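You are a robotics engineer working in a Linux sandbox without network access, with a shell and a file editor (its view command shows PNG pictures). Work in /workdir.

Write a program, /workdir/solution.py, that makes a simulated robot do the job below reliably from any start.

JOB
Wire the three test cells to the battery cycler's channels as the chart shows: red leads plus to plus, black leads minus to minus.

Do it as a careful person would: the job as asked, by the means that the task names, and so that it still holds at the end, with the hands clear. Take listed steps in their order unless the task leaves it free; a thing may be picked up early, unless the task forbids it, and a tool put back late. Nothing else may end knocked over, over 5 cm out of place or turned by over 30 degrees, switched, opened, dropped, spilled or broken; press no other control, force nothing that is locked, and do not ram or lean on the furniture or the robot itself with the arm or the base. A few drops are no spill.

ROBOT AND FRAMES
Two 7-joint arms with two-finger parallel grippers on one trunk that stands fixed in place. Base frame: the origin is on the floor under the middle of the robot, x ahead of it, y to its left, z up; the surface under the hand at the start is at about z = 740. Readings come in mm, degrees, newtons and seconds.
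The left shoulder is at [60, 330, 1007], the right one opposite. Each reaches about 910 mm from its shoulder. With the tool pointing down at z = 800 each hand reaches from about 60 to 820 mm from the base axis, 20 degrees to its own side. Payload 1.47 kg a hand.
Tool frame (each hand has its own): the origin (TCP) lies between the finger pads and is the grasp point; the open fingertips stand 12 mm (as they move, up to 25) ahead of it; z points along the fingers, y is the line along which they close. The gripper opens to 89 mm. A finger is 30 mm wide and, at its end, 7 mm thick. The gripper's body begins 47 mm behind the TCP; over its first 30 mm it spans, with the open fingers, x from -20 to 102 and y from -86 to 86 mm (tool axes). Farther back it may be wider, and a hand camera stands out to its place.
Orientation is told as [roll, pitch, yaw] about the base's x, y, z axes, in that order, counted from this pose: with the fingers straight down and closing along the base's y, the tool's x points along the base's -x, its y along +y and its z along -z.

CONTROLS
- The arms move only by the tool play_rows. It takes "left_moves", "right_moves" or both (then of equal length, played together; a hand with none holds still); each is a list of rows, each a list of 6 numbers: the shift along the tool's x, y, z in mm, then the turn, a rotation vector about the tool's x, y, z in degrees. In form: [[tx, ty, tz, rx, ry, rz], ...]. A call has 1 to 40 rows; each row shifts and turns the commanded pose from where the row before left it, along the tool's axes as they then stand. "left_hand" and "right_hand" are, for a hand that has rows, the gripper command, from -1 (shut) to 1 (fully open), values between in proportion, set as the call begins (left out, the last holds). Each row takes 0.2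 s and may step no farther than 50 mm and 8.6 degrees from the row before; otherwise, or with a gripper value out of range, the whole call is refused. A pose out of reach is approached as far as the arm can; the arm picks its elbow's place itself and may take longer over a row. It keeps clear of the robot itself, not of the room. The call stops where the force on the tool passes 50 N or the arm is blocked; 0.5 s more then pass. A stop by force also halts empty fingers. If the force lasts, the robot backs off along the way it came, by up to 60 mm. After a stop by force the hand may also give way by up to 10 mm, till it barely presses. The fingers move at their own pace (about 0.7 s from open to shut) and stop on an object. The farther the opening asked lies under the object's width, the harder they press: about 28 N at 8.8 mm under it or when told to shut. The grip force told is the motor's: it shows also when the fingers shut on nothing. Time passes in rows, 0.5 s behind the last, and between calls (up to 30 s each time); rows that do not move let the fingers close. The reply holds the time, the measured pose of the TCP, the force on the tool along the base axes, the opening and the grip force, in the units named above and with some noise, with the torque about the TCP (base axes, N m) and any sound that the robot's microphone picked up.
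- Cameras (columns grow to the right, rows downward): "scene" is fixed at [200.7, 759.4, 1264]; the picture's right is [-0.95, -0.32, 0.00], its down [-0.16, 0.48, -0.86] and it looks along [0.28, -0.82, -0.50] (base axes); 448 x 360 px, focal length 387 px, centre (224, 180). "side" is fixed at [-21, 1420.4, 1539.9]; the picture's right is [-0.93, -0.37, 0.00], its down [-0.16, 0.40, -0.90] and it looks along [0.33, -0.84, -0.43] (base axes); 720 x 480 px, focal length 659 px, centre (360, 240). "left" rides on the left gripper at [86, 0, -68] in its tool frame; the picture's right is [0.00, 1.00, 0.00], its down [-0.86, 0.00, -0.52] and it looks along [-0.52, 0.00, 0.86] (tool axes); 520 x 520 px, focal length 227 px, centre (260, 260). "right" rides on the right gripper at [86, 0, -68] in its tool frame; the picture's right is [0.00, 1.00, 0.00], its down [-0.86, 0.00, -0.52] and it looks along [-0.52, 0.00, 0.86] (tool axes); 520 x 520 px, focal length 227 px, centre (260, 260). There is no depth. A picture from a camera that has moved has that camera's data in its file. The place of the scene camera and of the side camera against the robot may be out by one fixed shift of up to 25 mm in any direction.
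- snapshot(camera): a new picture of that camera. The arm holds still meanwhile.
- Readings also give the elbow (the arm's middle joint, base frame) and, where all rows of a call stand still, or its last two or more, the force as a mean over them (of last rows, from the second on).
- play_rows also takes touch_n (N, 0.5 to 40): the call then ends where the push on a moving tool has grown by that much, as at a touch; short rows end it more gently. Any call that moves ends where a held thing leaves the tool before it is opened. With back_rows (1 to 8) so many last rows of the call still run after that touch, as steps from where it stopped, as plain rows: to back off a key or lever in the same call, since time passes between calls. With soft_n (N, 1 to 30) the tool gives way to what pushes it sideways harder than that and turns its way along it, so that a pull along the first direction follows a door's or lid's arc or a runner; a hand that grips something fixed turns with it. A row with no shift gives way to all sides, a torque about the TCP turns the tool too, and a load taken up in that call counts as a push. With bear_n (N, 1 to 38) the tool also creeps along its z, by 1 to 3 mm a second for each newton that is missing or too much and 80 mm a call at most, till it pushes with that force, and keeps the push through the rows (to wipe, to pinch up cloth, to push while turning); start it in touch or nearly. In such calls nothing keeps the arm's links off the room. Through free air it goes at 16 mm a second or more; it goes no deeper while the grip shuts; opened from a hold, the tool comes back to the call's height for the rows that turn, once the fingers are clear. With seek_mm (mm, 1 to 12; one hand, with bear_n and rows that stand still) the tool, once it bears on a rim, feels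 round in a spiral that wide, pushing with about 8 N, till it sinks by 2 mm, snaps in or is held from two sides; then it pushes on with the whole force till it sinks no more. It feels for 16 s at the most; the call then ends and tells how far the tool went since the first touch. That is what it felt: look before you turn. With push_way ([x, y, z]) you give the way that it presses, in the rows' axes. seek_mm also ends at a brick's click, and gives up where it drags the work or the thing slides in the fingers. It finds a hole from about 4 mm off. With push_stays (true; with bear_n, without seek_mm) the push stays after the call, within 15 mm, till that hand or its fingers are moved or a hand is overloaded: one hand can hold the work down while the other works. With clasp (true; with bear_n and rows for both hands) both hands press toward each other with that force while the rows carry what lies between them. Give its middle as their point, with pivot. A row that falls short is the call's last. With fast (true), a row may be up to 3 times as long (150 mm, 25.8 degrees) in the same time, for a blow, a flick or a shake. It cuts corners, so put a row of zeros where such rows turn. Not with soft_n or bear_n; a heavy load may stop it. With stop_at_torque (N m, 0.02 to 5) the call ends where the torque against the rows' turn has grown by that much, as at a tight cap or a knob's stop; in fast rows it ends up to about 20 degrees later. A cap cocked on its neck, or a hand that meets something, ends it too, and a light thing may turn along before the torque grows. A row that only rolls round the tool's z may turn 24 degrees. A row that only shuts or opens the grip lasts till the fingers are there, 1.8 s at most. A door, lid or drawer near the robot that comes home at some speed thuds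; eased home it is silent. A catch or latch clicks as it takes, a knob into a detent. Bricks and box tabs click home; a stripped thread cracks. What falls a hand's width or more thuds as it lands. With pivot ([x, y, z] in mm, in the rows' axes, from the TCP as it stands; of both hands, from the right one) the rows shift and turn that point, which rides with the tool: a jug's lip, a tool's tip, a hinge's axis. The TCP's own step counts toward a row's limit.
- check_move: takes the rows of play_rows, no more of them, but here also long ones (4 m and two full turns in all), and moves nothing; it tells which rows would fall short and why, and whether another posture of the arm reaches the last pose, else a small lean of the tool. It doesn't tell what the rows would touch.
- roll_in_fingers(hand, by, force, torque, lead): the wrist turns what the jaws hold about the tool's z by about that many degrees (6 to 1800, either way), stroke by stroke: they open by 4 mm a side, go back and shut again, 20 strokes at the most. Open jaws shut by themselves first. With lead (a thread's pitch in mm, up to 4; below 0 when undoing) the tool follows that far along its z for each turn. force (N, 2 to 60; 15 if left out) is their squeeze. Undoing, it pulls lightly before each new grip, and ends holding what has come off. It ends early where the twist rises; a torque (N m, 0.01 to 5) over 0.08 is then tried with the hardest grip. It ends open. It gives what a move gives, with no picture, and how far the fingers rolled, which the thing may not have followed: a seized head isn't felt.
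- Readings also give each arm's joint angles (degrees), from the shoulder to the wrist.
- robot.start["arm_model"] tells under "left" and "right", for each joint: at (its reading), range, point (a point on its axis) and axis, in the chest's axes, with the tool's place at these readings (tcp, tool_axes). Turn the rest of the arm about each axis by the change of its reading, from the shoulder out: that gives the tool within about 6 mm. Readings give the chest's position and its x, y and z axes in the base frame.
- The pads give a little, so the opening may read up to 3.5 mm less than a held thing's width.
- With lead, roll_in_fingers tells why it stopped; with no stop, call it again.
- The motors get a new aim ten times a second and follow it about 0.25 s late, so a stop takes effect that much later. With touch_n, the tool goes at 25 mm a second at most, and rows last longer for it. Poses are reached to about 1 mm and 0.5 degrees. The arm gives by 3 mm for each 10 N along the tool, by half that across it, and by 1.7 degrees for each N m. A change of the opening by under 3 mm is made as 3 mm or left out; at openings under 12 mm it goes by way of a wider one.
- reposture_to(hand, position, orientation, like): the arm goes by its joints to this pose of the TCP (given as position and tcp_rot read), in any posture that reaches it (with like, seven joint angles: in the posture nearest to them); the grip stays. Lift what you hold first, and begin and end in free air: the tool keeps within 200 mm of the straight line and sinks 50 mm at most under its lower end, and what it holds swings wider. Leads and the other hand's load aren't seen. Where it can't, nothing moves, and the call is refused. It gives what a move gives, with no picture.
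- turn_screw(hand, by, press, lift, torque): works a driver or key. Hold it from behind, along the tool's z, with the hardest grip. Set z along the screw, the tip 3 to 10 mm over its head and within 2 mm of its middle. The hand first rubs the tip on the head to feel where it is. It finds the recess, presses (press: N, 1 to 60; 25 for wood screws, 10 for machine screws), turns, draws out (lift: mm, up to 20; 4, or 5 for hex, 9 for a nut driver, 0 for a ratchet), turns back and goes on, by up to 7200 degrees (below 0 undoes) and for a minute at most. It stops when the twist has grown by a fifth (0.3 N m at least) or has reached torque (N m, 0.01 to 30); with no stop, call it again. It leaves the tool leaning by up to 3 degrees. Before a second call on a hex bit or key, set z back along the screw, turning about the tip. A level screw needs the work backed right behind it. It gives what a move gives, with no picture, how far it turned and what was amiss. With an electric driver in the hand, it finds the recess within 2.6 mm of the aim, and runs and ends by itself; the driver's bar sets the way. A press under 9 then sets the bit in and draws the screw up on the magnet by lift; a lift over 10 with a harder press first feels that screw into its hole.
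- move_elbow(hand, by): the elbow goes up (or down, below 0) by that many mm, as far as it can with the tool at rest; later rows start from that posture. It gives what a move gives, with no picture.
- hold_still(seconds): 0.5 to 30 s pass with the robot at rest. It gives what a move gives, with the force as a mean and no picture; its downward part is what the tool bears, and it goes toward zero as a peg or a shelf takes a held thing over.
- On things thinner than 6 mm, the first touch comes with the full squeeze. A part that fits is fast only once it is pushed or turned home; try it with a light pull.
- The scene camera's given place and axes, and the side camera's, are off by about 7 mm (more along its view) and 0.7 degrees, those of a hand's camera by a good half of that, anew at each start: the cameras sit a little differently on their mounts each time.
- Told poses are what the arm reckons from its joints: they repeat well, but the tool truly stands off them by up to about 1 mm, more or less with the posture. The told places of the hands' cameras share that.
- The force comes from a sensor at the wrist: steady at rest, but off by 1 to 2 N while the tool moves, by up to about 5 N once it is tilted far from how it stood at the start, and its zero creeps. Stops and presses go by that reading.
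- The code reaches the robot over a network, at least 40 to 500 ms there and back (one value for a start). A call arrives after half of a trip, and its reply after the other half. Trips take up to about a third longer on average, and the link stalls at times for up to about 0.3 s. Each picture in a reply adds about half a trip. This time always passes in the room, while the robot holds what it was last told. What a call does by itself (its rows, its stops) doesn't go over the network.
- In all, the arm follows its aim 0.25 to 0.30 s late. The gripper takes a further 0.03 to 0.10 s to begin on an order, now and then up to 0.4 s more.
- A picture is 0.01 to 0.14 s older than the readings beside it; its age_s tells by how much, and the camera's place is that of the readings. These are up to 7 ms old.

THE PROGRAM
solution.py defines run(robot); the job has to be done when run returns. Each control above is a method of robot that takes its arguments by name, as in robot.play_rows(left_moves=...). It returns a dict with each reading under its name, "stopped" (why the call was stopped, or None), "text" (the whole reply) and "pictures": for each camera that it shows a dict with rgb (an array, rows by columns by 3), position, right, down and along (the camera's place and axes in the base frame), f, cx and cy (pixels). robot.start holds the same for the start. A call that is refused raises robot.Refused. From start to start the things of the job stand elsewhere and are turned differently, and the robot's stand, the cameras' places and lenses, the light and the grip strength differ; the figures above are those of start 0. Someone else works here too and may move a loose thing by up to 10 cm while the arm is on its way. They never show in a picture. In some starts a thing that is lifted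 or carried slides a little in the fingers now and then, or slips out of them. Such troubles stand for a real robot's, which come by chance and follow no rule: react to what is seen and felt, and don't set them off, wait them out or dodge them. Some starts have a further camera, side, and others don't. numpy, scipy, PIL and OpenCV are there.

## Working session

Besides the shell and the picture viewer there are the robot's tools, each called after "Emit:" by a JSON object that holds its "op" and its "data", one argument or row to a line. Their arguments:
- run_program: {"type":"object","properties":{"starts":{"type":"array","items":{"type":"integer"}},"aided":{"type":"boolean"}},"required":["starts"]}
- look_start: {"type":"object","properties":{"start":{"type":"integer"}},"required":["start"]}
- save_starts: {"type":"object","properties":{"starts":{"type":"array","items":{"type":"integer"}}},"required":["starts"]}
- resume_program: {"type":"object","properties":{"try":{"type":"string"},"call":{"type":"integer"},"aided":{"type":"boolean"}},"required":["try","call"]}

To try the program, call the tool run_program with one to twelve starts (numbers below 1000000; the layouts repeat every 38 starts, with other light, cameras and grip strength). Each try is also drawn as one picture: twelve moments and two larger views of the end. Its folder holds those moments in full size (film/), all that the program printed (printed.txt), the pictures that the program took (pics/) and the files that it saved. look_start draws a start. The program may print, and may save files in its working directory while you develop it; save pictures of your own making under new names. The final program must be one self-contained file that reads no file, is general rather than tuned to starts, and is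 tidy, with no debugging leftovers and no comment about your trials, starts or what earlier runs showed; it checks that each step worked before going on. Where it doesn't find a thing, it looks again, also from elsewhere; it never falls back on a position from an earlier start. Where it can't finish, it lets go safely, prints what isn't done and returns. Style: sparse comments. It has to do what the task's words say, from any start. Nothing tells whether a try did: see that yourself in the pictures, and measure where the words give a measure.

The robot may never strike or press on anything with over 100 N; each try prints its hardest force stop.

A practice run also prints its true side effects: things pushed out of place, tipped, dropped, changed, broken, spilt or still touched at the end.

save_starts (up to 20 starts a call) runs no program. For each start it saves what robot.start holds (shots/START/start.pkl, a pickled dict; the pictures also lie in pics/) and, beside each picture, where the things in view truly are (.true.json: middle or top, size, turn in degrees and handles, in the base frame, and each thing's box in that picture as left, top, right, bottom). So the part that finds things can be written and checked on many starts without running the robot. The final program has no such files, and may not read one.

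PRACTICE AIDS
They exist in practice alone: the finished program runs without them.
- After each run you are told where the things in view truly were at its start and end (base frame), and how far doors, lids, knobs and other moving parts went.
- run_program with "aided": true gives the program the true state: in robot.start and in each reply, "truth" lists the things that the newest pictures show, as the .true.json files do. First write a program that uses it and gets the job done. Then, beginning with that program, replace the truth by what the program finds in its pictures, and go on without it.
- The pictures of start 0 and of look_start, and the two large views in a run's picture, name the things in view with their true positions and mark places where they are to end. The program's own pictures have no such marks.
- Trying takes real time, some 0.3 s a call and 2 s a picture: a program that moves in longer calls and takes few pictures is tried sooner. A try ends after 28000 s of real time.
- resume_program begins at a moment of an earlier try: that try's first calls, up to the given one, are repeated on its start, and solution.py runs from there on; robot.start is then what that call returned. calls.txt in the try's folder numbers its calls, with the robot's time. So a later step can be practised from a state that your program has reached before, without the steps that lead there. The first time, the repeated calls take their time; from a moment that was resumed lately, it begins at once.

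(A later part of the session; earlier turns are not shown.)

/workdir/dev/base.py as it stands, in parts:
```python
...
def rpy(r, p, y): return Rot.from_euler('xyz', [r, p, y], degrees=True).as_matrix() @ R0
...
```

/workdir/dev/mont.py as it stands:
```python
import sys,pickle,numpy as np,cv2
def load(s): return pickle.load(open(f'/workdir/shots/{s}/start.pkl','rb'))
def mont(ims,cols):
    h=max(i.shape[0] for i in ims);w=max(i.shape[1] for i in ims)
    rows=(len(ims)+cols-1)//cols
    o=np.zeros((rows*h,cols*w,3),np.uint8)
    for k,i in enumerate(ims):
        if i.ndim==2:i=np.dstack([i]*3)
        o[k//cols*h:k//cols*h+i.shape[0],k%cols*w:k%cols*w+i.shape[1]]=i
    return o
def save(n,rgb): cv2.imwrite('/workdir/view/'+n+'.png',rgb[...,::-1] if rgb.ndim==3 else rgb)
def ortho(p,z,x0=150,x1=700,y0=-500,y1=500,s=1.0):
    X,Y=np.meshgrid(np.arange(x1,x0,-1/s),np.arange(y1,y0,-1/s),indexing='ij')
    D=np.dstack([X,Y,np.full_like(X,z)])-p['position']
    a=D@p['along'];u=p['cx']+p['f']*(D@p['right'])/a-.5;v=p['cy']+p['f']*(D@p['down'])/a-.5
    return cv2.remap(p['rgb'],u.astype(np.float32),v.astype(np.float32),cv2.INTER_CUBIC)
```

Emit:
{"op": "run_program", "data": {
  "starts": [0,1,5],
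  "aided": true
}}

```text
start 0: the program ran to its end; ended at 82 s after 64 calls; force stops 0; side effects: none; picture: runs/003_start0/film.png
truly, at the start (base frame, mm): red test lead middle [278.0, 346.0, 743.0]; red banana plug middle [424.0, 319.0, 746.0], turned -111.0 degrees; red banana plug middle [405.0, 270.0, 746.0], turned -111.0 degrees; black test lead middle [343.0, 180.0, 743.0]; black banana plug middle [483.0, 229.0, 746.0], turned -81.0 degrees; black banana plug middle [492.0, 177.0, 746.0], turned -81.0 degrees; red test lead middle [338.0, 53.0, 743.0]; red banana plug middle [476.0, 109.0, 746.0], turned -78.0 degrees; red banana plug middle [487.0, 58.0, 746.0], turned -78.0 degrees; black test lead middle [365.0, -38.0, 743.0]; black banana plug middle [513.0, -20.0, 746.0], turned -93.0 degrees; black banana plug middle [510.0, -72.0, 746.0], turned -93.0 degrees; red test lead middle [341.0, -258.0, 743.0]; red banana plug middle [455.0, -164.0, 746.0], turned -61.0 degrees; red banana plug middle [481.0, -209.0, 746.0], turned -61.0 degrees; black test lead middle [375.0, -362.0, 743.0]
truly, at the end (base frame, mm): red test lead middle [278.0, 346.0, 743.0]; red banana plug middle [424.0, 319.0, 746.0], turned -111.0 degrees; red banana plug middle [405.0, 270.0, 746.0], turned -111.0 degrees; black test lead middle [343.0, 180.0, 743.0]; black banana plug middle [483.0, 229.0, 746.0], turned -81.0 degrees; black banana plug middle [492.0, 177.0, 746.0], turned -81.0 degrees; red test lead middle [338.0, 53.0, 743.0]; red banana plug middle [476.0, 109.0, 746.0], turned -78.0 degrees; red banana plug middle [487.0, 58.0, 746.0], turned -78.0 degrees; black test lead middle [365.0, -38.0, 743.0]; black banana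 plug middle [513.0, -20.0, 746.0], turned -93.0 degrees; black banana plug middle [510.0, -72.0, 746.0], turned -93.0 degrees; red test lead middle [341.0, -258.0, 743.0]; red banana plug middle [455.0, -164.0, 746.0], turned -61.0 degrees; red banana plug middle [481.0, -209.0, 746.0], turned -61.0 degrees; black test lead middle [375.0, -362.0, 743.0]
.01] w 0.0 22.4 None []
43.8 left [381.5, 379.3, 1050.0] [-0.2, 0.0, 0.1] F [-0.2, 0.0, -0.3] M [-0.01, -0.03, -0.01] w 0.0 22.8 None []
46.6 right [479.1, -201.4, 930.1] [-0.2, -9.9, 0.2] F [0.0, 0.1, -0.2] M [-0.03, 0.02, 0.0] w 88.9 0.0 None []
47.8 right [479.1, -201.5, 930.1] [-0.2, -9.9, 0.2] F [0.1, 0.1, -0.1] M [-0.02, 0.03, 0.01] w 88.9 0.1 None []
49.7 right [499.6, -119.9, 859.2] [0.2, -10.0, 0.0] F [-0.1, 0.0, -0.6] M [-0.01, -0.04, 0.0] w 88.9 0.0 None []
51.0 right [499.8, -119.9, 859.0] [0.2, -10.0, 0.0] F [-0.2, -0.1, -0.1] M [0.0, -0.02, 0.0] w 88.9 0.1 None []
52.9 right [499.6, -259.0, 861.1] [-0.1, -10.5, 30.4] F [-0.4, 0.6, -0.2] M [-0.06, -0.06, -0.03] w 88.9 0.0 None []
54.1 right [500.0, -259.6, 860.8] [-0.1, -10.3, 30.0] F [-0.2, 0.0, -0.1] M [-0.01, -0.03, -0.01] w 88.9 0.0 None []
57.2 right [500.2, -120.1, 859.4] [-0.5, -9.8, -34.8] F [-0.1, -0.2, 0.0] M [0.03, -0.01, 0.0] w 88.9 0.0 None []
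58.4 right [500.2, -120.4, 859.4] [-0.5, -9.9, -34.8] F [0.0, -0.3, -0.1] M [0.02, 0.0, 0.0] w 88.9 0.1 None []
60.7 right [500.1, -199.9, 870.5] [-24.8, 0.1, -0.1] F [-0.2, 0.2, -0.3] M [-0.06, -0.02, 0.0] w 88.9 0.1 None []
61.9 right [500.1, -200.1, 870.2] [-24.9, 0.1, -0.2] F [-0.1, 0.2, -0.4] M [-0.08, -0.01, 0.0] w 88.9 0.0 None []
64.4 right [498.6, -199.3, 869.6] [25.2, -0.4, 0.0] F [0.3, 0.0, -0.1] M [0.02, 0.05, 0.02] w 88.9 0.1 None []
65.6 right [499.1, -200.0, 869.3] [25.1, -0.3, -0.1] F [0.3, -0.2, -0.1] M [0.04, 0.04, 0.01] w 88.9 0.0 None []
68.8 right [501.3, -199.8, 881.1] [0.1, -34.7, 0.1] F [0.0, -0.1, -0.2] M [0.0, -0.01, 0.0] w 88.9 0.1 None []
70.0 right [501.3, -199.9, 881.1] [0.1, -34.7, 0.1] F [0.0, -0.1, -0.2] M [0.0, 0.0, 0.0] w 88.9 0.1 None []
72.5 right [528.7, -199.2, 850.3] [0.0, 14.7, -0.1] F [-0.1, 0.2, -0.1] M [-0.04, -0.01, 0.01] w 88.9 0.1 None []
73.7 right [528.8, -199.7, 850.4] [0.0, 14.6, -0.2] F [0.0, 0.3, -0.1] M [-0.05, 0.0, 0.01] w 88.9 0.0 None []
75.7 right [520.6, -199.9, 809.5] [-0.2, 0.2, 0.0] F [-0.2, 0.2, 0.1] M [-0.03, -0.03, 0.01] w 13.5 0.1 None []
77.0 right [520.6, -200.0, 809.4] [-0.2, 0.2, 0.0] F [-0.2, 0.1, 0.0] M [-0.02, -0.02, 0.01] w 13.5 0.2 None []
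78.8 right [520.6, -200.1, 810.6] [-0.2, 0.2, 0.0] F [0.1, 0.3, -0.2] M [-0.04, 0.01, 0.02] w 0.0 22.5 None []
80.0 right [520.6, -200.1, 810.6] [-0.2, 0.2, 0.0] F [-0.1, 0.4, -0.2] M [-0.06, -0.03, 0.01] w 0.0 23.2 None []
82.3 right [418.8, -201.7, 999.1] [0.3, -0.3, 0.0] F [-0.1, 0.2, -0.5] M [-0.03, 0.0, 0.0] w 0.0 22.1 None []

start 1: the program ran to its end; ended at 70 s after 64 calls; force stops 0; side effects: none; picture: runs/003_start1/film.png
truly, at the start (base frame, mm): red test lead middle [295.0, 219.0, 743.0]; red banana plug middle [430.0, 281.0, 746.0], turned -76.0 degrees; red banana plug middle [443.0, 230.0, 746.0], turned -76.0 degrees; black test lead middle [279.0, 105.0, 743.0]; black banana plug middle [421.0, 150.0, 746.0], turned -82.0 degrees; black banana plug middle [428.0, 98.0, 746.0], turned -82.0 degrees; red test lead middle [304.0, -31.0, 743.0]; red banana plug middle [440.0, 18.0, 746.0], turned -82.0 degrees; red banana plug middle [455.0, -24.0, 747.0], turned -81.0 degrees; black test lead middle [324.0, -61.0, 744.0]; black banana plug middle [476.0, -75.0, 746.0], turned -106.0 degrees; black banana plug middle [455.0, -124.0, 746.0], turned -101.0 degrees; red test lead middle [356.0, -271.0, 743.0]; red banana plug middle [492.0, -211.0, 746.0], turned -76.0 degrees; red banana plug middle [504.0, -262.0, 746.0], turned -76.0 degrees; black test lead middle [351.0, -370.0, 743.0]
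truly, at the end (base frame, mm): red test lead middle [295.0, 219.0, 743.0]; red banana plug middle [430.0, 281.0, 746.0], turned -76.0 degrees; red banana plug middle [443.0, 230.0, 746.0], turned -76.0 degrees; black test lead middle [279.0, 105.0, 743.0]; black banana plug middle [421.0, 150.0, 746.0], turned -82.0 degrees; black banana plug middle [428.0, 98.0, 746.0], turned -82.0 degrees; red test lead middle [304.0, -31.0, 743.0]; red banana plug middle [440.0, 18.0, 746.0], turned -82.0 degrees; red banana plug middle [455.0, -24.0, 747.0], turned -81.0 degrees; black test lead middle [324.0, -61.0, 744.0]; black banana plug middle [476.0, -75.0, 746.0], turned -106.0 degrees; black banana plug middle [455.0, -124.0, 746.0], turned -101.0 degrees; red test lead middle [356.0, -271.0, 743.0]; red banana plug middle [492.0, -211.0, 746.0], turned -76.0 degrees; red banana plug middle [504.0, -262.0, 746.0], turned -76.0 degrees; black test lead middle [351.0, -370.0, 743.0]
03, 0.0] w 0.0 17.4 None []
38.8 left [380.5, 378.7, 1050.2] [0.2, 0.4, -0.1] F [0.0, -0.3, -0.1] M [0.05, 0.0, 0.0] w 0.0 17.4 None []
40.7 right [479.8, -200.4, 930.3] [-0.3, -9.9, 0.0] F [0.4, -0.4, -0.2] M [0.05, 0.03, 0.01] w 88.7 0.0 None []
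41.8 right [479.4, -200.0, 930.2] [-0.1, -10.1, 0.0] F [-0.3, -0.3, -0.1] M [0.05, -0.05, 0.0] w 88.7 0.0 None []
43.1 right [499.8, -119.4, 860.0] [-0.1, -9.9, 0.1] F [-0.5, 0.1, -0.2] M [-0.01, -0.05, 0.0] w 88.7 0.1 None []
44.2 right [499.7, -119.8, 860.0] [0.2, -9.9, 0.1] F [-0.2, 0.0, -0.3] M [-0.01, -0.04, -0.01] w 88.7 0.0 None []
45.8 right [499.6, -260.1, 860.7] [0.1, -10.1, 30.4] F [-0.3, -0.3, -0.3] M [0.04, -0.03, 0.0] w 88.7 0.1 None []
46.9 right [500.0, -259.8, 860.6] [0.0, -9.9, 30.2] F [-0.4, -0.3, -0.3] M [0.04, -0.06, 0.0] w 88.7 0.0 None []
49.5 right [501.1, -119.9, 859.8] [0.0, -10.3, -35.3] F [-0.4, 0.0, -0.5] M [0.0, -0.06, 0.0] w 88.7 0.0 None []
50.6 right [500.7, -119.7, 859.8] [0.0, -10.3, -35.0] F [-0.6, -0.2, -0.4] M [0.03, -0.09, 0.01] w 88.7 0.0 None []
52.6 right [499.5, -200.9, 869.4] [-24.9, 0.2, -0.2] F [-0.7, -0.4, -0.7] M [0.03, -0.08, 0.03] w 88.7 0.0 None []
53.8 right [499.2, -200.8, 869.5] [-24.8, 0.2, -0.3] F [-0.4, -0.2, -0.6] M [0.0, -0.04, 0.02] w 88.7 0.0 None []
55.9 right [500.5, -199.3, 870.3] [24.7, 0.1, 0.0] F [-0.2, -0.5, 0.0] M [0.06, -0.02, -0.01] w 88.7 0.0 None []
57.0 right [500.6, -199.4, 870.2] [24.7, 0.1, 0.1] F [-0.1, -0.2, 0.1] M [0.02, -0.01, -0.01] w 88.7 0.0 None []
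59.0 right [499.3, -200.7, 879.6] [0.3, -35.1, -0.5] F [-0.3, -0.5, -0.2] M [0.05, -0.07, 0.03] w 88.7 0.0 None []
60.1 right [499.6, -200.2, 880.1] [0.3, -35.0, -0.4] F [-0.5, -0.3, -0.3] M [0.04, -0.09, 0.02] w 88.7 0.1 None []
62.4 right [529.9, -200.7, 849.3] [0.0, 15.0, 0.0] F [0.2, 0.1, -0.4] M [-0.01, 0.05, 0.01] w 88.7 0.1 None []
63.5 right [530.0, -200.7, 849.8] [-0.1, 14.9, 0.0] F [0.0, 0.0, -0.4] M [-0.01, 0.03, 0.01] w 88.7 0.0 None []
64.6 right [520.3, -200.0, 810.8] [0.1, 0.0, -0.1] F [0.2, -0.7, 0.0] M [0.1, 0.02, 0.0] w 13.7 0.1 None []
65.7 right [520.2, -199.6, 809.7] [0.2, 0.0, 0.0] F [0.1, -0.5, -0.2] M [0.08, 0.01, 0.0] w 13.7 0.0 None []
67.3 right [520.2, -199.7, 810.7] [0.2, 0.0, 0.0] F [0.0, -0.2, -0.4] M [0.04, 0.0, 0.0] w 0.0 18.4 None []
68.3 right [520.2, -199.7, 810.7] [0.2, 0.0, 0.0] F [0.0, -0.2, -0.4] M [0.04, -0.01, 0.0] w 0.0 18.4 None []
70.3 right [419.4, -199.7, 999.5] [-0.2, -0.3, 0.1] F [0.0, -0.3, -0.5] M [0.04, 0.0, -0.01] w 0.0 18.6 None []

start 5: the program ran to its end; ended at 77 s after 64 calls; force stops 0; side effects: none; picture: runs/003_start5/film.png
truly, at the start (base frame, mm): red test lead middle [415.0, 289.0, 743.0]; red banana plug middle [562.0, 269.0, 746.0], turned -108.0 degrees; red banana plug middle [546.0, 220.0, 746.0], turned -108.0 degrees; black test lead middle [440.0, 86.0, 743.0]; black banana plug middle [577.0, 142.0, 746.0], turned -78.0 degrees; black banana plug middle [588.0, 91.0, 746.0], turned -78.0 degrees; red test lead middle [418.0, 7.0, 743.0]; red banana plug middle [563.0, 42.0, 746.0], turned -86.0 degrees; red banana plug middle [566.0, -10.0, 746.0], turned -86.0 degrees; black test lead middle [427.0, -88.0, 743.0]; black banana plug middle [576.0, -87.0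, 746.0], turned -100.0 degrees; black banana plug middle [567.0, -138.0, 746.0], turned -100.0 degrees; red test lead middle [365.0, -201.0, 743.0]; red banana plug middle [512.0, -186.0, 746.0], turned -94.0 degrees; red banana plug middle [509.0, -238.0, 746.0], turned -94.0 degrees; black test lead middle [424.0, -433.0, 743.0]
truly, at the end (base frame, mm): red test lead middle [415.0, 289.0, 743.0]; red banana plug middle [562.0, 269.0, 746.0], turned -108.0 degrees; red banana plug middle [546.0, 220.0, 746.0], turned -108.0 degrees; black test lead middle [440.0, 86.0, 743.0]; black banana plug middle [577.0, 142.0, 746.0], turned -78.0 degrees; black banana plug middle [588.0, 91.0, 746.0], turned -78.0 degrees; red test lead middle [418.0, 7.0, 743.0]; red banana plug middle [563.0, 42.0, 746.0], turned -86.0 degrees; red banana plug middle [566.0, -10.0, 746.0], turned -86.0 degrees; black test lead middle [427.0, -88.0, 743.0]; black banana plug middle [576.0, -87.0, 746.0], turned -100.0 degrees; black banana plug middle [567.0, -138.0, 746.0], turned -100.0 degrees; red test lead middle [365.0, -201.0, 743.0]; red banana plug middle [512.0, -186.0, 746.0], turned -94.0 degrees; red banana plug middle [509.0, -238.0, 746.0], turned -94.0 degrees; black test lead middle [424.0, -433.0, 743.0]
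 0.2, -0.1] M [-0.02, 0.0, 0.0] w 0.0 20.1 None []
42.0 left [381.9, 379.5, 1052.0] [0.1, 0.0, -0.1] F [-0.1, 0.0, -0.1] M [0.01, 0.0, 0.0] w 0.0 20.3 None []
44.8 right [478.9, -201.2, 930.3] [0.2, -10.2, 0.1] F [0.1, -0.2, 0.1] M [0.03, 0.03, 0.01] w 88.8 0.0 None []
45.9 right [478.9, -201.1, 930.3] [0.1, -10.2, 0.1] F [0.1, -0.1, -0.1] M [0.02, 0.02, 0.01] w 88.8 0.0 None []
47.5 right [500.1, -119.7, 860.5] [0.0, -9.6, 0.1] F [0.2, -0.1, -0.1] M [0.03, 0.01, 0.0] w 88.8 0.0 None []
48.6 right [499.8, -119.9, 860.2] [0.1, -9.8, 0.1] F [0.1, -0.3, -0.1] M [0.04, 0.01, 0.01] w 88.8 0.0 None []
51.4 right [499.7, -258.7, 859.5] [0.0, -10.1, 30.1] F [0.2, 0.0, 0.0] M [-0.01, 0.04, 0.02] w 88.8 0.0 None []
52.5 right [499.7, -258.8, 859.5] [0.0, -10.1, 30.1] F [0.0, 0.0, -0.1] M [-0.01, 0.0, 0.01] w 88.8 0.0 None []
55.5 right [500.6, -120.0, 860.1] [-0.3, -10.0, -35.3] F [0.3, -0.2, -0.2] M [0.03, 0.02, 0.02] w 88.8 0.2 None []
56.6 right [500.4, -119.9, 860.2] [-0.2, -10.1, -35.2] F [0.1, -0.1, 0.0] M [0.02, 0.01, 0.02] w 88.8 0.1 None []
58.8 right [500.4, -199.7, 870.6] [-24.8, 0.0, 0.2] F [0.0, 0.2, -0.5] M [-0.06, -0.01, 0.0] w 88.8 0.0 None []
59.9 right [500.3, -199.8, 870.4] [-24.9, 0.0, 0.1] F [0.1, 0.0, -0.3] M [-0.01, 0.01, 0.0] w 88.8 0.1 None []
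62.4 right [500.6, -200.4, 869.5] [24.9, 0.0, 0.0] F [0.3, -0.4, 0.2] M [0.04, 0.04, 0.02] w 88.8 0.0 None []
63.5 right [500.5, -200.0, 869.5] [24.9, 0.0, 0.0] F [0.2, -0.1, 0.4] M [0.0, 0.03, 0.01] w 88.8 0.0 None []
65.8 right [499.3, -200.0, 879.2] [0.0, -34.8, 0.1] F [0.2, 0.1, -0.2] M [-0.01, 0.01, 0.01] w 88.8 0.1 None []
66.9 right [500.3, -200.3, 880.0] [0.1, -34.8, 0.0] F [0.2, 0.1, -0.4] M [-0.02, -0.01, 0.0] w 88.8 0.0 None []
69.3 right [529.1, -199.6, 850.2] [0.4, 14.8, 0.3] F [-0.2, -0.1, 0.2] M [0.03, -0.04, 0.0] w 88.8 0.1 None []
70.4 right [529.0, -199.9, 850.2] [0.4, 14.7, 0.2] F [-0.1, -0.4, 0.1] M [0.07, -0.02, 0.0] w 88.8 0.0 None []
71.8 right [520.4, -200.5, 810.2] [-0.2, 0.4, -0.2] F [0.1, -0.2, 0.1] M [0.02, 0.01, 0.0] w 13.6 0.0 None []
72.9 right [520.4, -200.4, 810.0] [-0.2, 0.3, -0.2] F [0.2, -0.1, 0.1] M [0.01, 0.04, 0.0] w 13.6 0.0 None []
74.0 right [520.4, -200.4, 810.1] [-0.1, -0.2, 0.3] F [0.2, -0.3, -0.1] M [0.04, 0.04, 0.01] w 0.0 22.8 None []
75.2 right [520.3, -200.4, 810.0] [-0.1, -0.2, 0.3] F [0.3, -0.3, -0.1] M [0.04, 0.05, 0.01] w 0.0 22.6 None []
77.3 right [419.2, -199.1, 999.4] [-0.1, -0.1, -0.1] F [0.1, -0.2, -0.2] M [0.03, 0.04, 0.0] w 0.0 22.4 None []
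```

```bash
cd /workdir; cat > dev/cal0.py <<'E'
import sys;sys.path.insert(0,'/workdir/dev')
from mont import *
from base import *
from scipy.optimize import least_squares
from scipy import ndimage as ndi
def discs(rgb):
    f=cv2.GaussianBlur(rgb.astype(np.float32),(0,0),0.7)
    g=f[...,1]
    bg=cv2.morphologyEx(g,cv2.MORPH_CLOSE,cv2.getStructuringElement(cv2.MORPH_ELLIPSE,(45,45)))
    m=(g<0.62*bg)
    lab,n=ndi.label(m)
    out=[]
    for i,sl in enumerate(ndi.find_objects(lab)):
        a=lab[sl]==i+1
        if not 25<a.sum()<3000: continue
        af=ndi.binary_fill_holes(a)
        ys,xs=np.nonzero(af);C=np.cov(np.vstack([xs,ys]))+np.eye(2)/12
        w=np.linalg.eigvalsh(C)
        fill=af.sum()/(4*np.pi*np.sqrt(w.prod()))
        if fill<0.985 or w[0]/w[1]<0.12: continue
        col=np.median(f[sl][a],0)
        out.append((xs.mean()+sl[1].start,ys.mean()+sl[0].start,col[0]>1.6*col[1],w,fill))
    return out
if __name__=='__main__':
    L=pickle.load(open(sys.argv[1],'rb'))
    ims=[]
    for tag,c,r in L:
        p=r['pictures'][c];im=p['rgb'].copy()
        for u,v,red,w,fl in discs(im):
            cv2.circle(im,(int(round(u)),int(round(v))),12,(255,255,0) if red else (0,255,0),1)
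        ims.append(cv2.resize(im[::-1,::-1],None,fx=.75,fy=.75,interpolation=cv2.INTER_AREA))
    save('a',mont(ims,5))
E
python3 dev/cal0.py runs/003_start1/log.pkl
```

```text
(no output)
```

View /workdir/view/a.png

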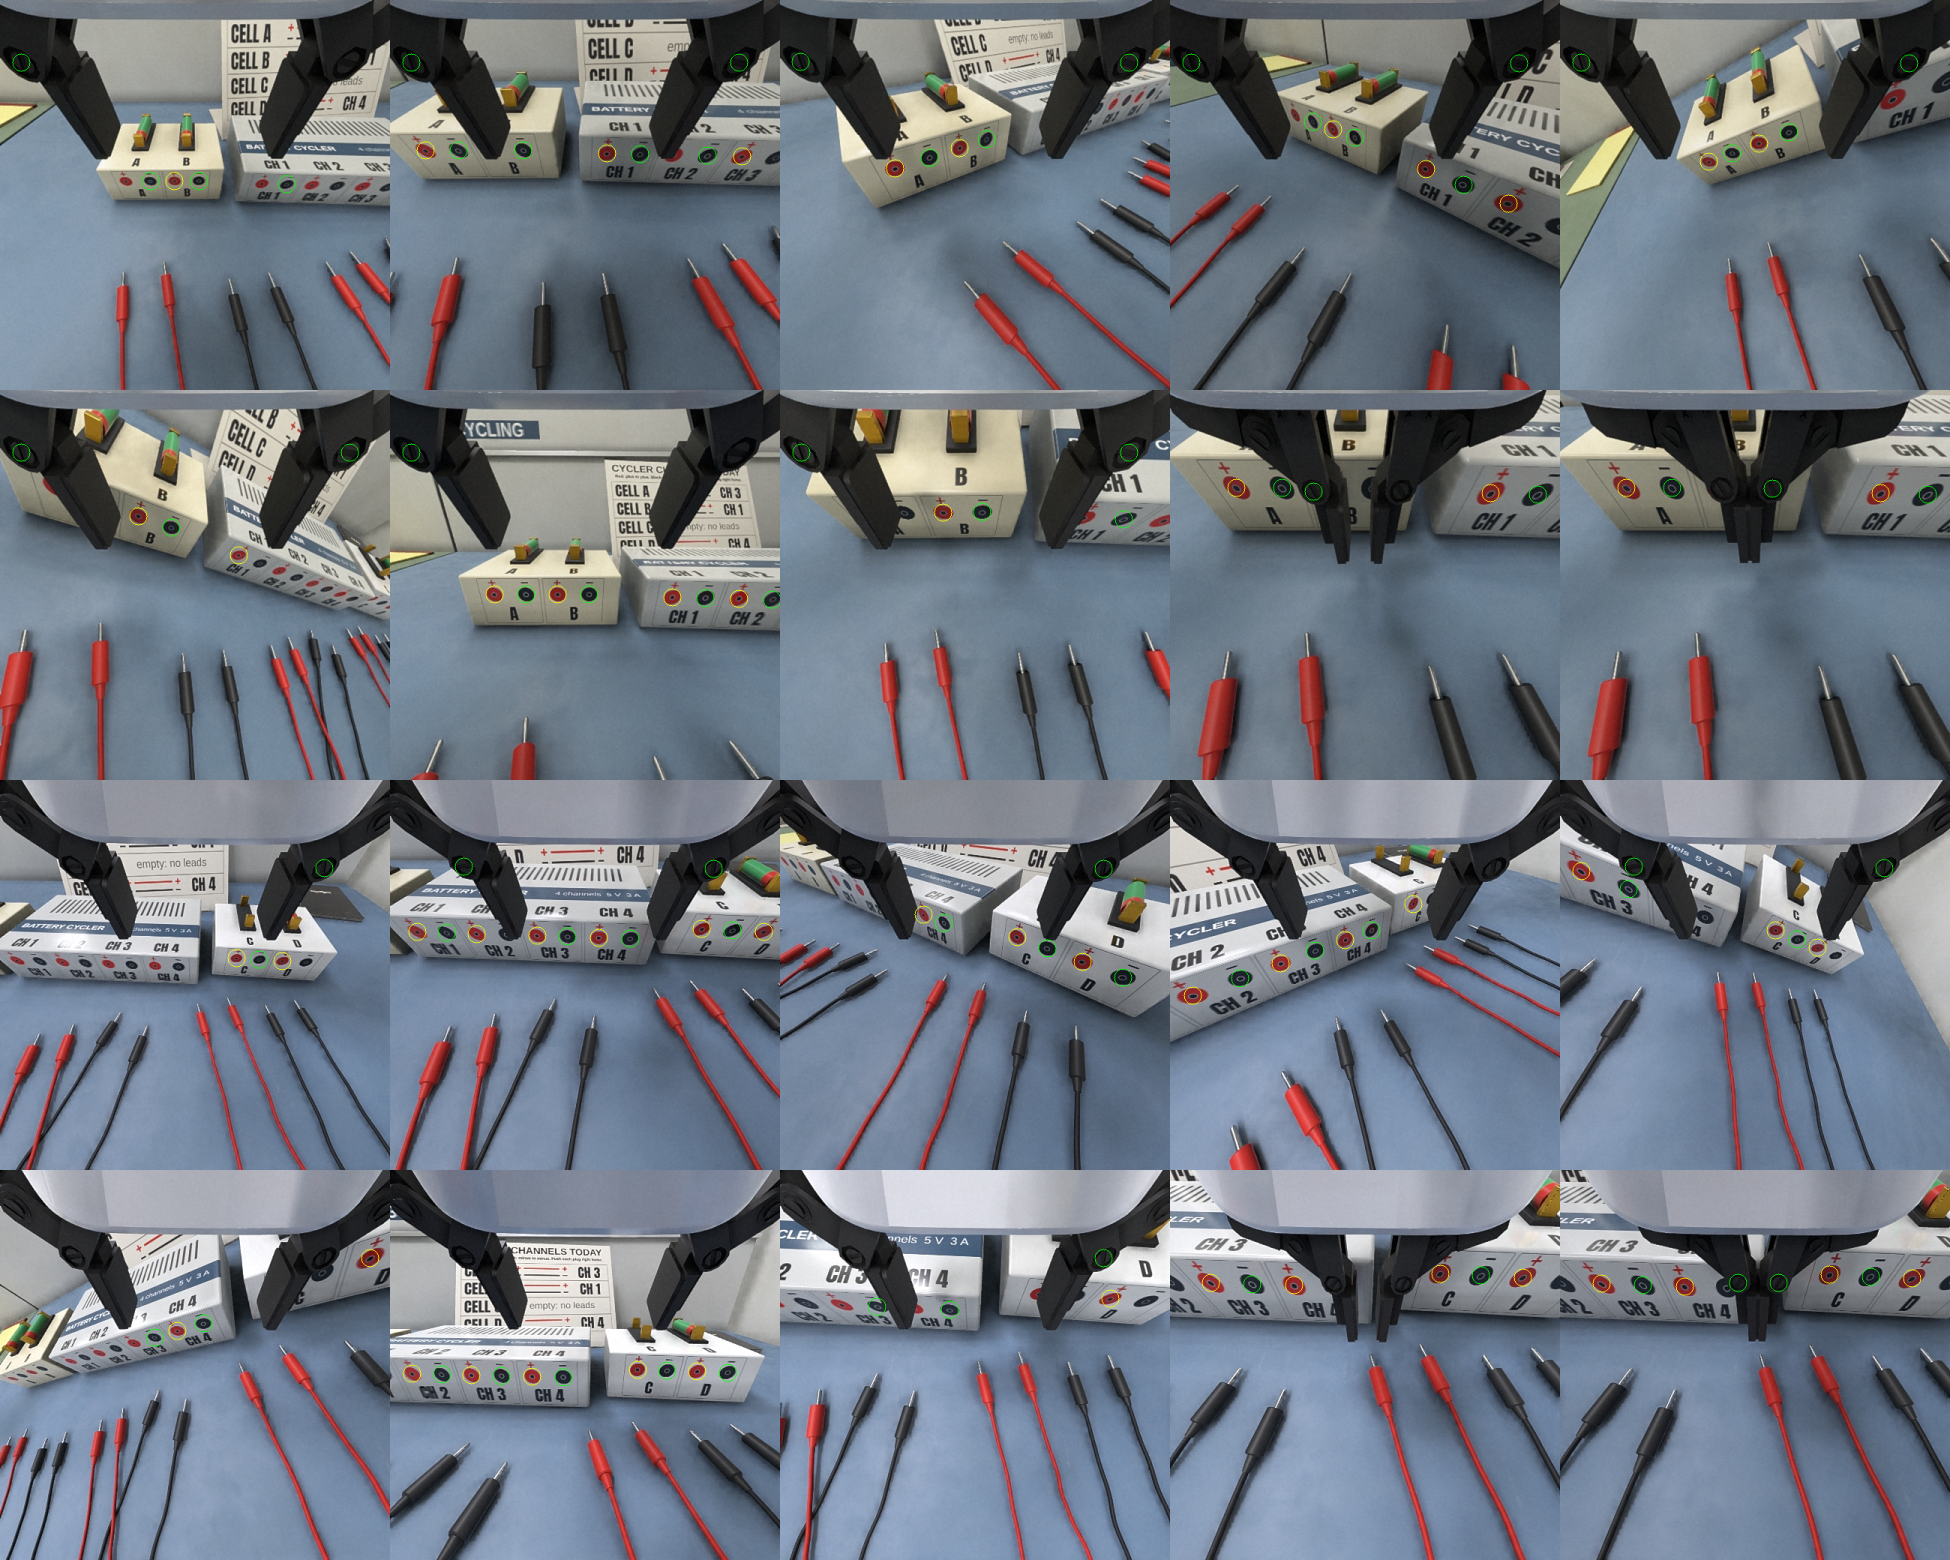

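```bash
cd /workdir; cat > dev/cal1.py <<'E'
import sys;sys.path.insert(0,'/workdir/dev')
from cal0 import *
np.set_printoptions(precision=2,suppress=True,linewidth=200)
def cam(p,c):
    R=np.c_[p['right'],p['down'],p['along']]
    return p['position']+R@c[:3],R@Rot.from_rotvec(np.radians(c[3:6])).as_matrix(),p['f']*(1+c[6]/100)
def proj(p,c,X):
    o,R,f=cam(p,c);d=(X-o)@R
    n=d[...,:2]/d[...,2:]
    n=n*(1+c[7]/100*(n**2).sum(-1,keepdims=True))
    return n*f+[p['cx']-.5,p['cy']-.5]
def back(p,c,uv,z):
    o,R,f=cam(p,c);d=R@np.array([(uv[0]+.5-p['cx'])/f,(uv[1]+.5-p['cy'])/f,1]);return o+d*(z-o[2])/d[2]
for run in sys.argv[1:]:
  L=pickle.load(open(run+'/log.pkl','rb'))
  for h in ['left','right']:
    V=[r['pictures'][c] for t,c,r in L if c==h]
    D=[(i,np.array(d[:2]),d[2]) for i,p in enumerate(V) for d in discs(p['rgb']) if d[1]<400]
    c=np.zeros(8)
    best=None
    for z in range(770,810,4):
      for dz in range(-16,17,4):
        c[2]=dz
        P=np.array([back(V[i],c,uv,z) for i,uv,r in D])
        dd=np.linalg.norm(P[:,None]-P[None],axis=2)
        s=np.exp(-dd**2/50).sum()
        if best is None or s>best[0]:best=(s,z,dz)
    _,z,c[2]=best
    for it in range(3):
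        P=np.array([back(V[i],c,uv,z) for i,uv,r in D])
        from scipy.cluster.hierarchy import fcluster,linkage
        lab=fcluster(linkage(np.c_[P,[50*d[2] for d in D]],'average'),14 if it==0 else 8,'distance')
        ids=[l for l in set(lab) if (lab==l).sum()>=3]
        ids.sort(key=lambda l:-P[lab==l,1].mean())
        X=np.array([P[lab==l].mean(0) for l in ids])
        O=[(D[k][0],ids.index(l),D[k][1]) for k,l in enumerate(lab) if l in ids]
        for free in ([0,0],[1,1]):
          def res(x):
            cc=x[:8].copy();cc[6:]*=free
            return np.concatenate([proj(V[i],cc,x[8+3*j:11+3*j])-uv for i,j,uv in O]+[x[:8]*.001])
          r=least_squares(res,np.r_[c,X.ravel()],loss='soft_l1',f_scale=.5)
          if it==2:
            print(run,h,'cam',r.x[:8],'n',len(O),'med res',np.median(abs(r.fun)))
            Xs=r.x[8:].reshape(-1,3)
            print(' z',Xs[:,2],'\n d',np.linalg.norm(np.diff(Xs,axis=0),axis=1),'\n x',Xs[:,0],'\n y',Xs[:,1])
          if free[0]==0: c2=r.x[:8].copy();z=np.median(r.x[10::3])
        c=c2
E
python3 dev/cal1.py runs/003_start0 runs/003_start1 runs/003_start5
```

```text
runs/003_start0 left cam [ 1.87 -3.26  3.45 -0.01  0.3  -0.39 -0.    0.  ] n 46 med res 0.07039858504838037
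 z [791.5  791.46 791.39 791.2  790.99 790.98 791.26] 
 d [ 37.91  37.77 104.7   38.11  37.99  75.32] 
 x [564.53 567.04 569.63 563.1  564.29 565.24 566.57] 
 y [321.88 284.05 246.37 141.87 103.78  65.81  -9.5 ]
runs/003_start0 left cam [ 1.92 -3.26  3.7   0.    0.3  -0.39 -0.06 -0.12] n 46 med res 0.06610008516869925
 z [791.52 791.43 791.34 791.14 790.96 791.03 791.34] 
 d [ 37.91  37.76 104.67  38.11  37.95  75.34] 
 x [564.47 567.   569.61 563.1  564.28 565.15 566.42] 
 y [321.85 284.03 246.37 141.9  103.8   65.86  -9.46]
runs/003_start0 right cam [-1.5  -2.26 12.4   0.02  0.18  0.14  0.    0.  ] n 51 med res 0.08426632754609642
 z [789.51 789.64 789.68 789.74 789.82 789.85 789.91 790.12] 
 d [38.08 37.96 37.96 99.53 38.   37.95 37.76] 
 x [567.95 568.6  569.45 570.13 581.69 581.98 582.19 582.28] 
 y [ -10.59  -48.66  -86.6  -124.55 -223.41 -261.41 -299.36 -337.12]
runs/003_start0 right cam [-1.53 -2.32 12.82  0.03  0.18  0.14 -0.26 -0.05] n 51 med res 0.08966280210277944
 z [789.57 789.66 789.6  789.65 789.75 789.78 789.83 790.03] 
 d [38.04 37.95 37.98 99.56 38.01 37.98 37.8 ] 
 x [567.74 568.45 569.44 570.1  581.64 581.91 582.14 582.25] 
 y [ -10.6   -48.63  -86.57 -124.54 -223.43 -261.44 -299.42 -337.21]
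runs/003_start1 left cam [-2.42 -0.55 10.05 -0.67 -0.33  0.12 -0.    0.  ] n 42 med res 0.0772039446727888
 z [791.47 791.41 791.47 791.5  791.57 791.61] 
 d [37.93 37.99 37.94 97.78 37.97] 
 x [581.78 582.1  582.14 582.32 575.24 573.49] 
 y [303.76 265.82 227.83 189.89  92.36  54.43]
runs/003_start1 left cam [-2.31 -0.77 10.47 -0.67 -0.36  0.13 -0.35  0.1 ] n 42 med res 0.07344517580892962
 z [791.21 791.23 791.33 791.4  791.37 791.36] 
 d [37.99 38.05 37.98 97.9  38.04] 
 x [581.82 582.06 582.08 582.22 575.22 573.48] 
 y [303.91 265.93 227.88 189.9   92.25  54.26]
runs/003_start1 right cam [ 1.93 -2.48 -7.98  0.05 -0.15 -0.38 -0.   -0.  ] n 53 med res 0.07153283068956284
 z [789.65 789.59 789.53 789.6  789.63 789.39 789.51 789.44] 
 d [75.83 37.75 38.   37.95 98.38 37.87 38.04] 
 x [571.01 567.84 566.32 564.61 562.98 584.01 581.13 578.48] 
 y [  16.26  -59.51  -97.22 -135.18 -173.1  -269.21 -306.96 -344.91]
runs/003_start1 right cam [ 1.97 -2.45 -7.91  0.06 -0.15 -0.38  0.02 -0.07] n 53 med res 0.07605088787059344
 z [789.68 789.61 789.52 789.57 789.6  789.37 789.53 789.5 ] 
 d [75.82 37.75 37.99 37.94 98.36 37.85 38.03] 
 x [570.98 567.82 566.32 564.62 562.99 584.   581.08 578.42] 
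 y [  16.25  -59.51  -97.23 -135.18 -173.08 -269.17 -306.9  -344.84]
runs/003_start5 left cam [-2.75  3.01 -2.54  0.44  0.49  0.26  0.    0.  ] n 18 med res 0.09876992304904775
 z [791.46 791.58 791.53 791.12 791.69] 
 d [ 38.34  38.26 106.75  38.18] 
 x [668.18 675.93 683.67 652.02 650.71] 
 y [265.07 227.52 190.06  88.11  49.96]
runs/003_start5 left cam [-2.63  2.57 -4.01  0.33  0.47  0.29  0.7  -0.31] n 18 med res 0.08716184317806608
 z [791.51 791.65 791.6  791.05 791.4 ] 
 d [ 38.34  38.23 106.7   38.41] 
 x [668.25 675.95 683.69 652.24 651.39] 
 y [265.05 227.5  190.07  88.11  49.71]
runs/003_start5 right cam [-0.52  3.71  4.04  0.34  0.18 -0.08 -0.   -0.  ] n 33 med res 0.05298534237419972
 z [789.24 789.66 789.6  789.75 789.67 789.77 789.68 789.85] 
 d [ 38.11  38.14  37.94 100.89  37.96  38.1   37.95] 
 x [643.86 641.86 640.49 638.77 660.35 649.96 639.89 629.66] 
 y [ -62.58 -100.64 -138.75 -176.66 -275.21 -311.72 -348.46 -385.01]
runs/003_start5 right cam [-0.52  3.69  3.96  0.34  0.18 -0.08  0.04 -0.01] n 33 med res 0.05096500115203639
 z [789.24 789.66 789.6  789.76 789.68 789.78 789.69 789.83] 
 d [ 38.12  38.13  37.94 100.87  37.95  38.11  37.97] 
 x [643.87 641.87 640.49 638.77 660.34 649.94 639.89 629.71] 
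 y [ -62.58 -100.64 -138.75 -176.65 -275.2  -311.7  -348.46 -385.04]
```

```bash
cd /workdir; python3 -c "
import sys;sys.path.insert(0,'dev')
from mont import *
from base import *
np.set_printoptions(precision=2,suppress=True,linewidth=200)
for run in ['003_start0','003_start1']:
  L=pickle.load(open('runs/'+run+'/log.pkl','rb'))
  for t,h,r in L:
    p=r['pictures'][h];Rt=rpy(*t[h+'_tcp_rot'])
    Rc=np.c_[p['right'],p['down'],p['along']]
    d=p['position']-t[h+'_position']
    print(h,t[h+'_tcp_rot'],Rt.T@d,'base err',d-Rt@np.array([86,0,-68]),np.degrees(Rot.from_matrix(Rt.T@Rc).as_euler('xyz')),t[h+'_joint angles'])
"; cat runs/003_start0/calls.txt | head -12
```

```text
left [-0.2, -9.8, 0.0] [ 86.76   0.26 -69.38] base err [-0.98  0.26  1.23] [-31.18   0.    90.04] [64.1, -13.4, -44.4, 136.0, -17.6, 45.5, -148.8]
left [0.3, -10.1, 0.0] [ 86.75   0.46 -68.98] base err [-0.91  0.46  0.84] [-31.15  -0.02  90.08] [68.5, 9.0, -41.9, 130.8, 2.0, 33.6, -154.1]
left [0.0, -10.0, -30.2] [ 86.65   0.27 -69.2 ] base err [-0.6   0.66  1.07] [-31.18   0.    90.05] [-81.7, 35.4, 90.9, 136.6, -48.2, 44.3, -168.2]
left [0.2, -10.0, 34.9] [ 86.11   0.23 -69.2 ] base err [-0.39  0.01  1.17] [-31.13  -0.02  90.02] [-32.9, 20.5, 64.5, 124.3, -37.8, 48.7, -89.6]
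left [25.0, -0.2, 0.3] [ 86.83   0.77 -68.72] base err [-0.84  0.39  0.97] [-31.18  -0.01  90.05] [-29.2, 25.6, 62.1, 115.8, -45.2, 74.5, -124.8]
left [-25.2, -0.1, 0.0] [ 86.59  -0.34 -69.3 ] base err [-0.59  0.25  1.32] [-31.14  -0.01  90.04] [-75.2, 41.5, 85.6, 132.3, -24.6, 42.4, -154.3]
left [-0.2, -34.6, 0.0] [ 85.92   0.26 -68.99] base err [-0.5   0.26  0.86] [-31.16  -0.04  90.04] [-114.7, 8.0, 126.4, 147.4, -77.2, 12.2, -96.8]
left [-0.1, 14.8, 0.0] [ 87.13   0.38 -69.04] base err [-0.82  0.38  1.29] [-31.11  -0.03  90.02] [-143.9, -24.2, 154.7, 105.7, 14.3, 67.7, -175.7]
left [0.3, 0.0, 0.2] [ 87.     0.67 -69.2 ] base err [-1.    0.66  1.2 ] [-31.17  -0.02  90.11] [-136.9, -17.1, 152.4, 125.9, 12.0, 39.5, -172.5]
left [0.3, 0.0, -0.3] [ 87.     0.41 -69.4 ] base err [-1.    0.41  1.4 ] [-31.15  -0.02  90.1 ] [-137.0, -17.2, 152.5, 126.1, 12.0, 39.3, -173.2]
right [-0.2, -9.9, 0.2] [ 87.13   0.81 -67.28] base err [-0.99  0.8  -0.9 ] [-31.2   -0.    90.08] [86.7, -23.0, -64.6, 134.9, -32.6, 50.4, -137.8]
right [0.2, -10.0, 0.0] [ 86.99   0.64 -67.53] base err [-0.9   0.64 -0.63] [-31.16  -0.    90.06] [141.6, -16.7, -113.8, 129.6, -32.2, 38.5, -129.7]
right [-0.1, -10.3, 30.0] [ 86.69   1.02 -67.59] base err [-1.03  0.58 -0.53] [-31.14  -0.    90.  ] [97.4, -32.4, -88.7, 137.3, -45.1, 42.1, -170.0]
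right [-0.5, -9.9, -34.8] [ 87.65   0.23 -67.78] base err [-1.17  1.09 -0.5 ] [-31.1    0.06  90.  ] [146.3, -21.4, -114.5, 124.1, -38.8, 49.5, -89.2]
right [-24.9, 0.1, -0.2] [ 87.01   0.93 -68.06] base err [-1.01  0.87 -0.33] [-31.15   0.03  90.09] [149.8, -26.4, -116.7, 115.6, -45.7, 75.2, -124.7]
right [25.1, -0.3, -0.1] [ 86.93   0.71 -67.42] base err [-0.93  0.89 -0.23] [-31.19   0.04  90.07] [104.6, -41.6, -94.2, 132.6, -25.2, 42.2, -153.9]
right [0.1, -34.7, 0.1] [ 87.09   1.01 -67.97] base err [-0.89  1.01 -0.65] [-31.17  -0.09  90.08] [64.2, -7.9, -52.5, 147.3, -76.9, 12.2, -97.1]
right [0.0, 14.6, -0.2] [ 86.85   0.97 -67.59] base err [-0.92  0.97 -0.18] [-31.14   0.    90.03] [36.1, 23.6, -24.8, 106.5, 13.8, 67.1, -175.0]
right [-0.2, 0.2, 0.0] [ 87.04   0.76 -67.7 ] base err [-1.04  0.76 -0.3 ] [-31.16  -0.02  90.07] [40.4, 17.1, -25.0, 125.6, 11.0, 39.6, -172.1]
right [-0.2, 0.2, 0.0] [ 87.24   0.76 -67.6 ] base err [-1.24  0.76 -0.4 ] [-31.14  -0.03  90.06] [40.5, 17.0, -25.0, 125.5, 10.9, 39.8, -172.0]
left [0.0, -9.9, -0.1] [ 86.82  -0.27 -69.66] base err [-1.09 -0.27  1.5 ] [-31.08   0.1   89.99] [36.2, -9.9, -17.4, 136.2, -8.8, 44.2, -155.4]
left [0.0, -9.9, -0.1] [ 86.8   -0.47 -69.76] base err [-1.09 -0.47  1.6 ] [-31.08   0.11  89.99] [39.5, 6.8, -13.1, 130.8, -5.2, 33.8, -149.3]
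left [0.2, -10.0, -29.9] [ 86.49  -0.68 -69.78] base err [-1.02 -0.2   1.67] [-31.03   0.    89.97] [-79.6, 55.4, 94.5, 134.5, -65.5, 60.2, -157.1]
left [-0.3, -10.0, 35.2] [ 86.74   0.01 -69.62] base err [-0.84 -0.56  1.47] [-31.08   0.05  90.03] [-43.8, 36.4, 79.9, 123.1, -55.1, 59.4, -78.6]
left [25.2, -0.1, -0.1] [ 87.04   0.25 -69.46] base err [-1.04 -0.4   1.42] [-31.08   0.01  90.01] [-37.9, 38.9, 76.6, 114.3, -56.4, 84.9, -118.2]
left [-25.0, 0.1, -0.2] [ 87.21  -1.22 -69.33] base err [-1.21 -0.54  1.72] [-31.11   0.03  89.99] [-75.1, 64.2, 90.8, 129.1, -50.3, 56.2, -136.8]
left [-0.4, -34.9, 0.1] [ 86.11  -0.49 -69.34] base err [-0.86 -0.48  1.04] [-31.13   0.11  90.  ] [-82.9, 35.9, 100.7, 146.6, -93.7, 39.1, -92.5]
left [0.4, 15.0, 0.2] [ 87.62  -0.38 -69.29] base err [-1.23 -0.4   1.66] [-31.1    0.03  89.92] [-43.8, 52.2, 74.9, 103.0, -43.3, 80.9, -135.0]
left [-0.2, 0.0, 0.2] [ 87.3   -0.64 -69.4 ] base err [-1.3  -0.64  1.4 ] [-31.12   0.09  89.94] [-53.0, 47.8, 75.8, 121.9, -56.6, 59.2, -125.8]
left [-0.2, 0.0, 0.2] [ 87.3   -0.64 -69.4 ] base err [-1.3  -0.64  1.4 ] [-31.12   0.09  89.94] [-53.0, 47.8, 75.8, 121.9, -56.6, 59.2, -125.8]
right [-0.1, -10.1, 0.0] [ 87.68  -0.62 -67.73] base err [-1.61 -0.62 -0.56] [-31.13   0.06  89.95] [101.8, -42.7, -72.8, 132.5, -52.8, 63.8, -123.4]
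right [0.2, -9.9, 0.1] [ 87.56  -0.59 -67.76] base err [-1.49 -0.59 -0.5 ] [-31.09   0.03  90.04] [130.0, -38.8, -96.7, 126.5, -57.5, 53.9, -113.6]
right [0.0, -9.9, 30.2] [ 87.63  -0.36 -67.78] base err [-1.17 -1.1  -0.5 ] [-31.18   0.12  89.99] [99.6, -50.9, -86.4, 134.8, -61.8, 56.4, -159.7]
right [0.0, -10.3, -35.0] [ 86.94  -1.32 -67.43] base err [-1.43 -0.61 -0.73] [-31.03   0.03  90.04] [138.5, -31.8, -103.7, 123.1, -50.9, 56.3, -81.1]
right [-24.8, 0.2, -0.3] [ 87.46  -0.57 -67.15] base err [-1.47 -0.87 -0.53] [-31.14  -0.01  89.95] [143.0, -35.9, -106.0, 114.8, -53.7, 82.3, -119.6]
right [24.7, 0.1, 0.1] [ 87.76  -0.85 -67.91] base err [-1.76 -0.74 -0.43] [-31.11   0.07  90.05] [105.0, -58.7, -90.5, 129.7, -45.4, 52.6, -139.5]
right [0.3, -35.0, -0.4] [ 87.55  -0.62 -67.78] base err [-1.15 -0.61 -1.07] [-31.13   0.04  90.03] [91.7, -23.5, -76.7, 146.6, -89.0, 27.7, -91.6]
right [-0.1, 14.9, 0.0] [ 87.15  -0.72 -67.35] base err [-1.28 -0.72 -0.33] [-31.12   0.06  89.99] [137.5, -47.6, -108.9, 103.9, -38.8, 77.6, -138.0]
right [0.2, 0.0, 0.0] [ 87.5   -0.66 -67.6 ] base err [-1.5  -0.66 -0.4 ] [-31.06   0.01  89.97] [129.0, -42.8, -107.7, 122.3, -51.7, 55.4, -128.9]
right [0.2, 0.0, 0.0] [ 87.5   -0.56 -67.5 ] base err [-1.5  -0.56 -0.5 ] [-31.05   0.01  89.97] [128.8, -42.8, -107.5, 122.3, -51.6, 55.5, -128.9]
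1 2.7 s play_rows
2 4.3 s play_rows
3 5.5 s hold_still
4 5.7 s snapshot
5 7.2 s play_rows
6 8.4 s hold_still
7 8.6 s snapshot
8 12.2 s play_rows
9 13.5 s hold_still
10 13.7 s snapshot
11 16.4 s play_rows
12 17.6 s hold_still
```

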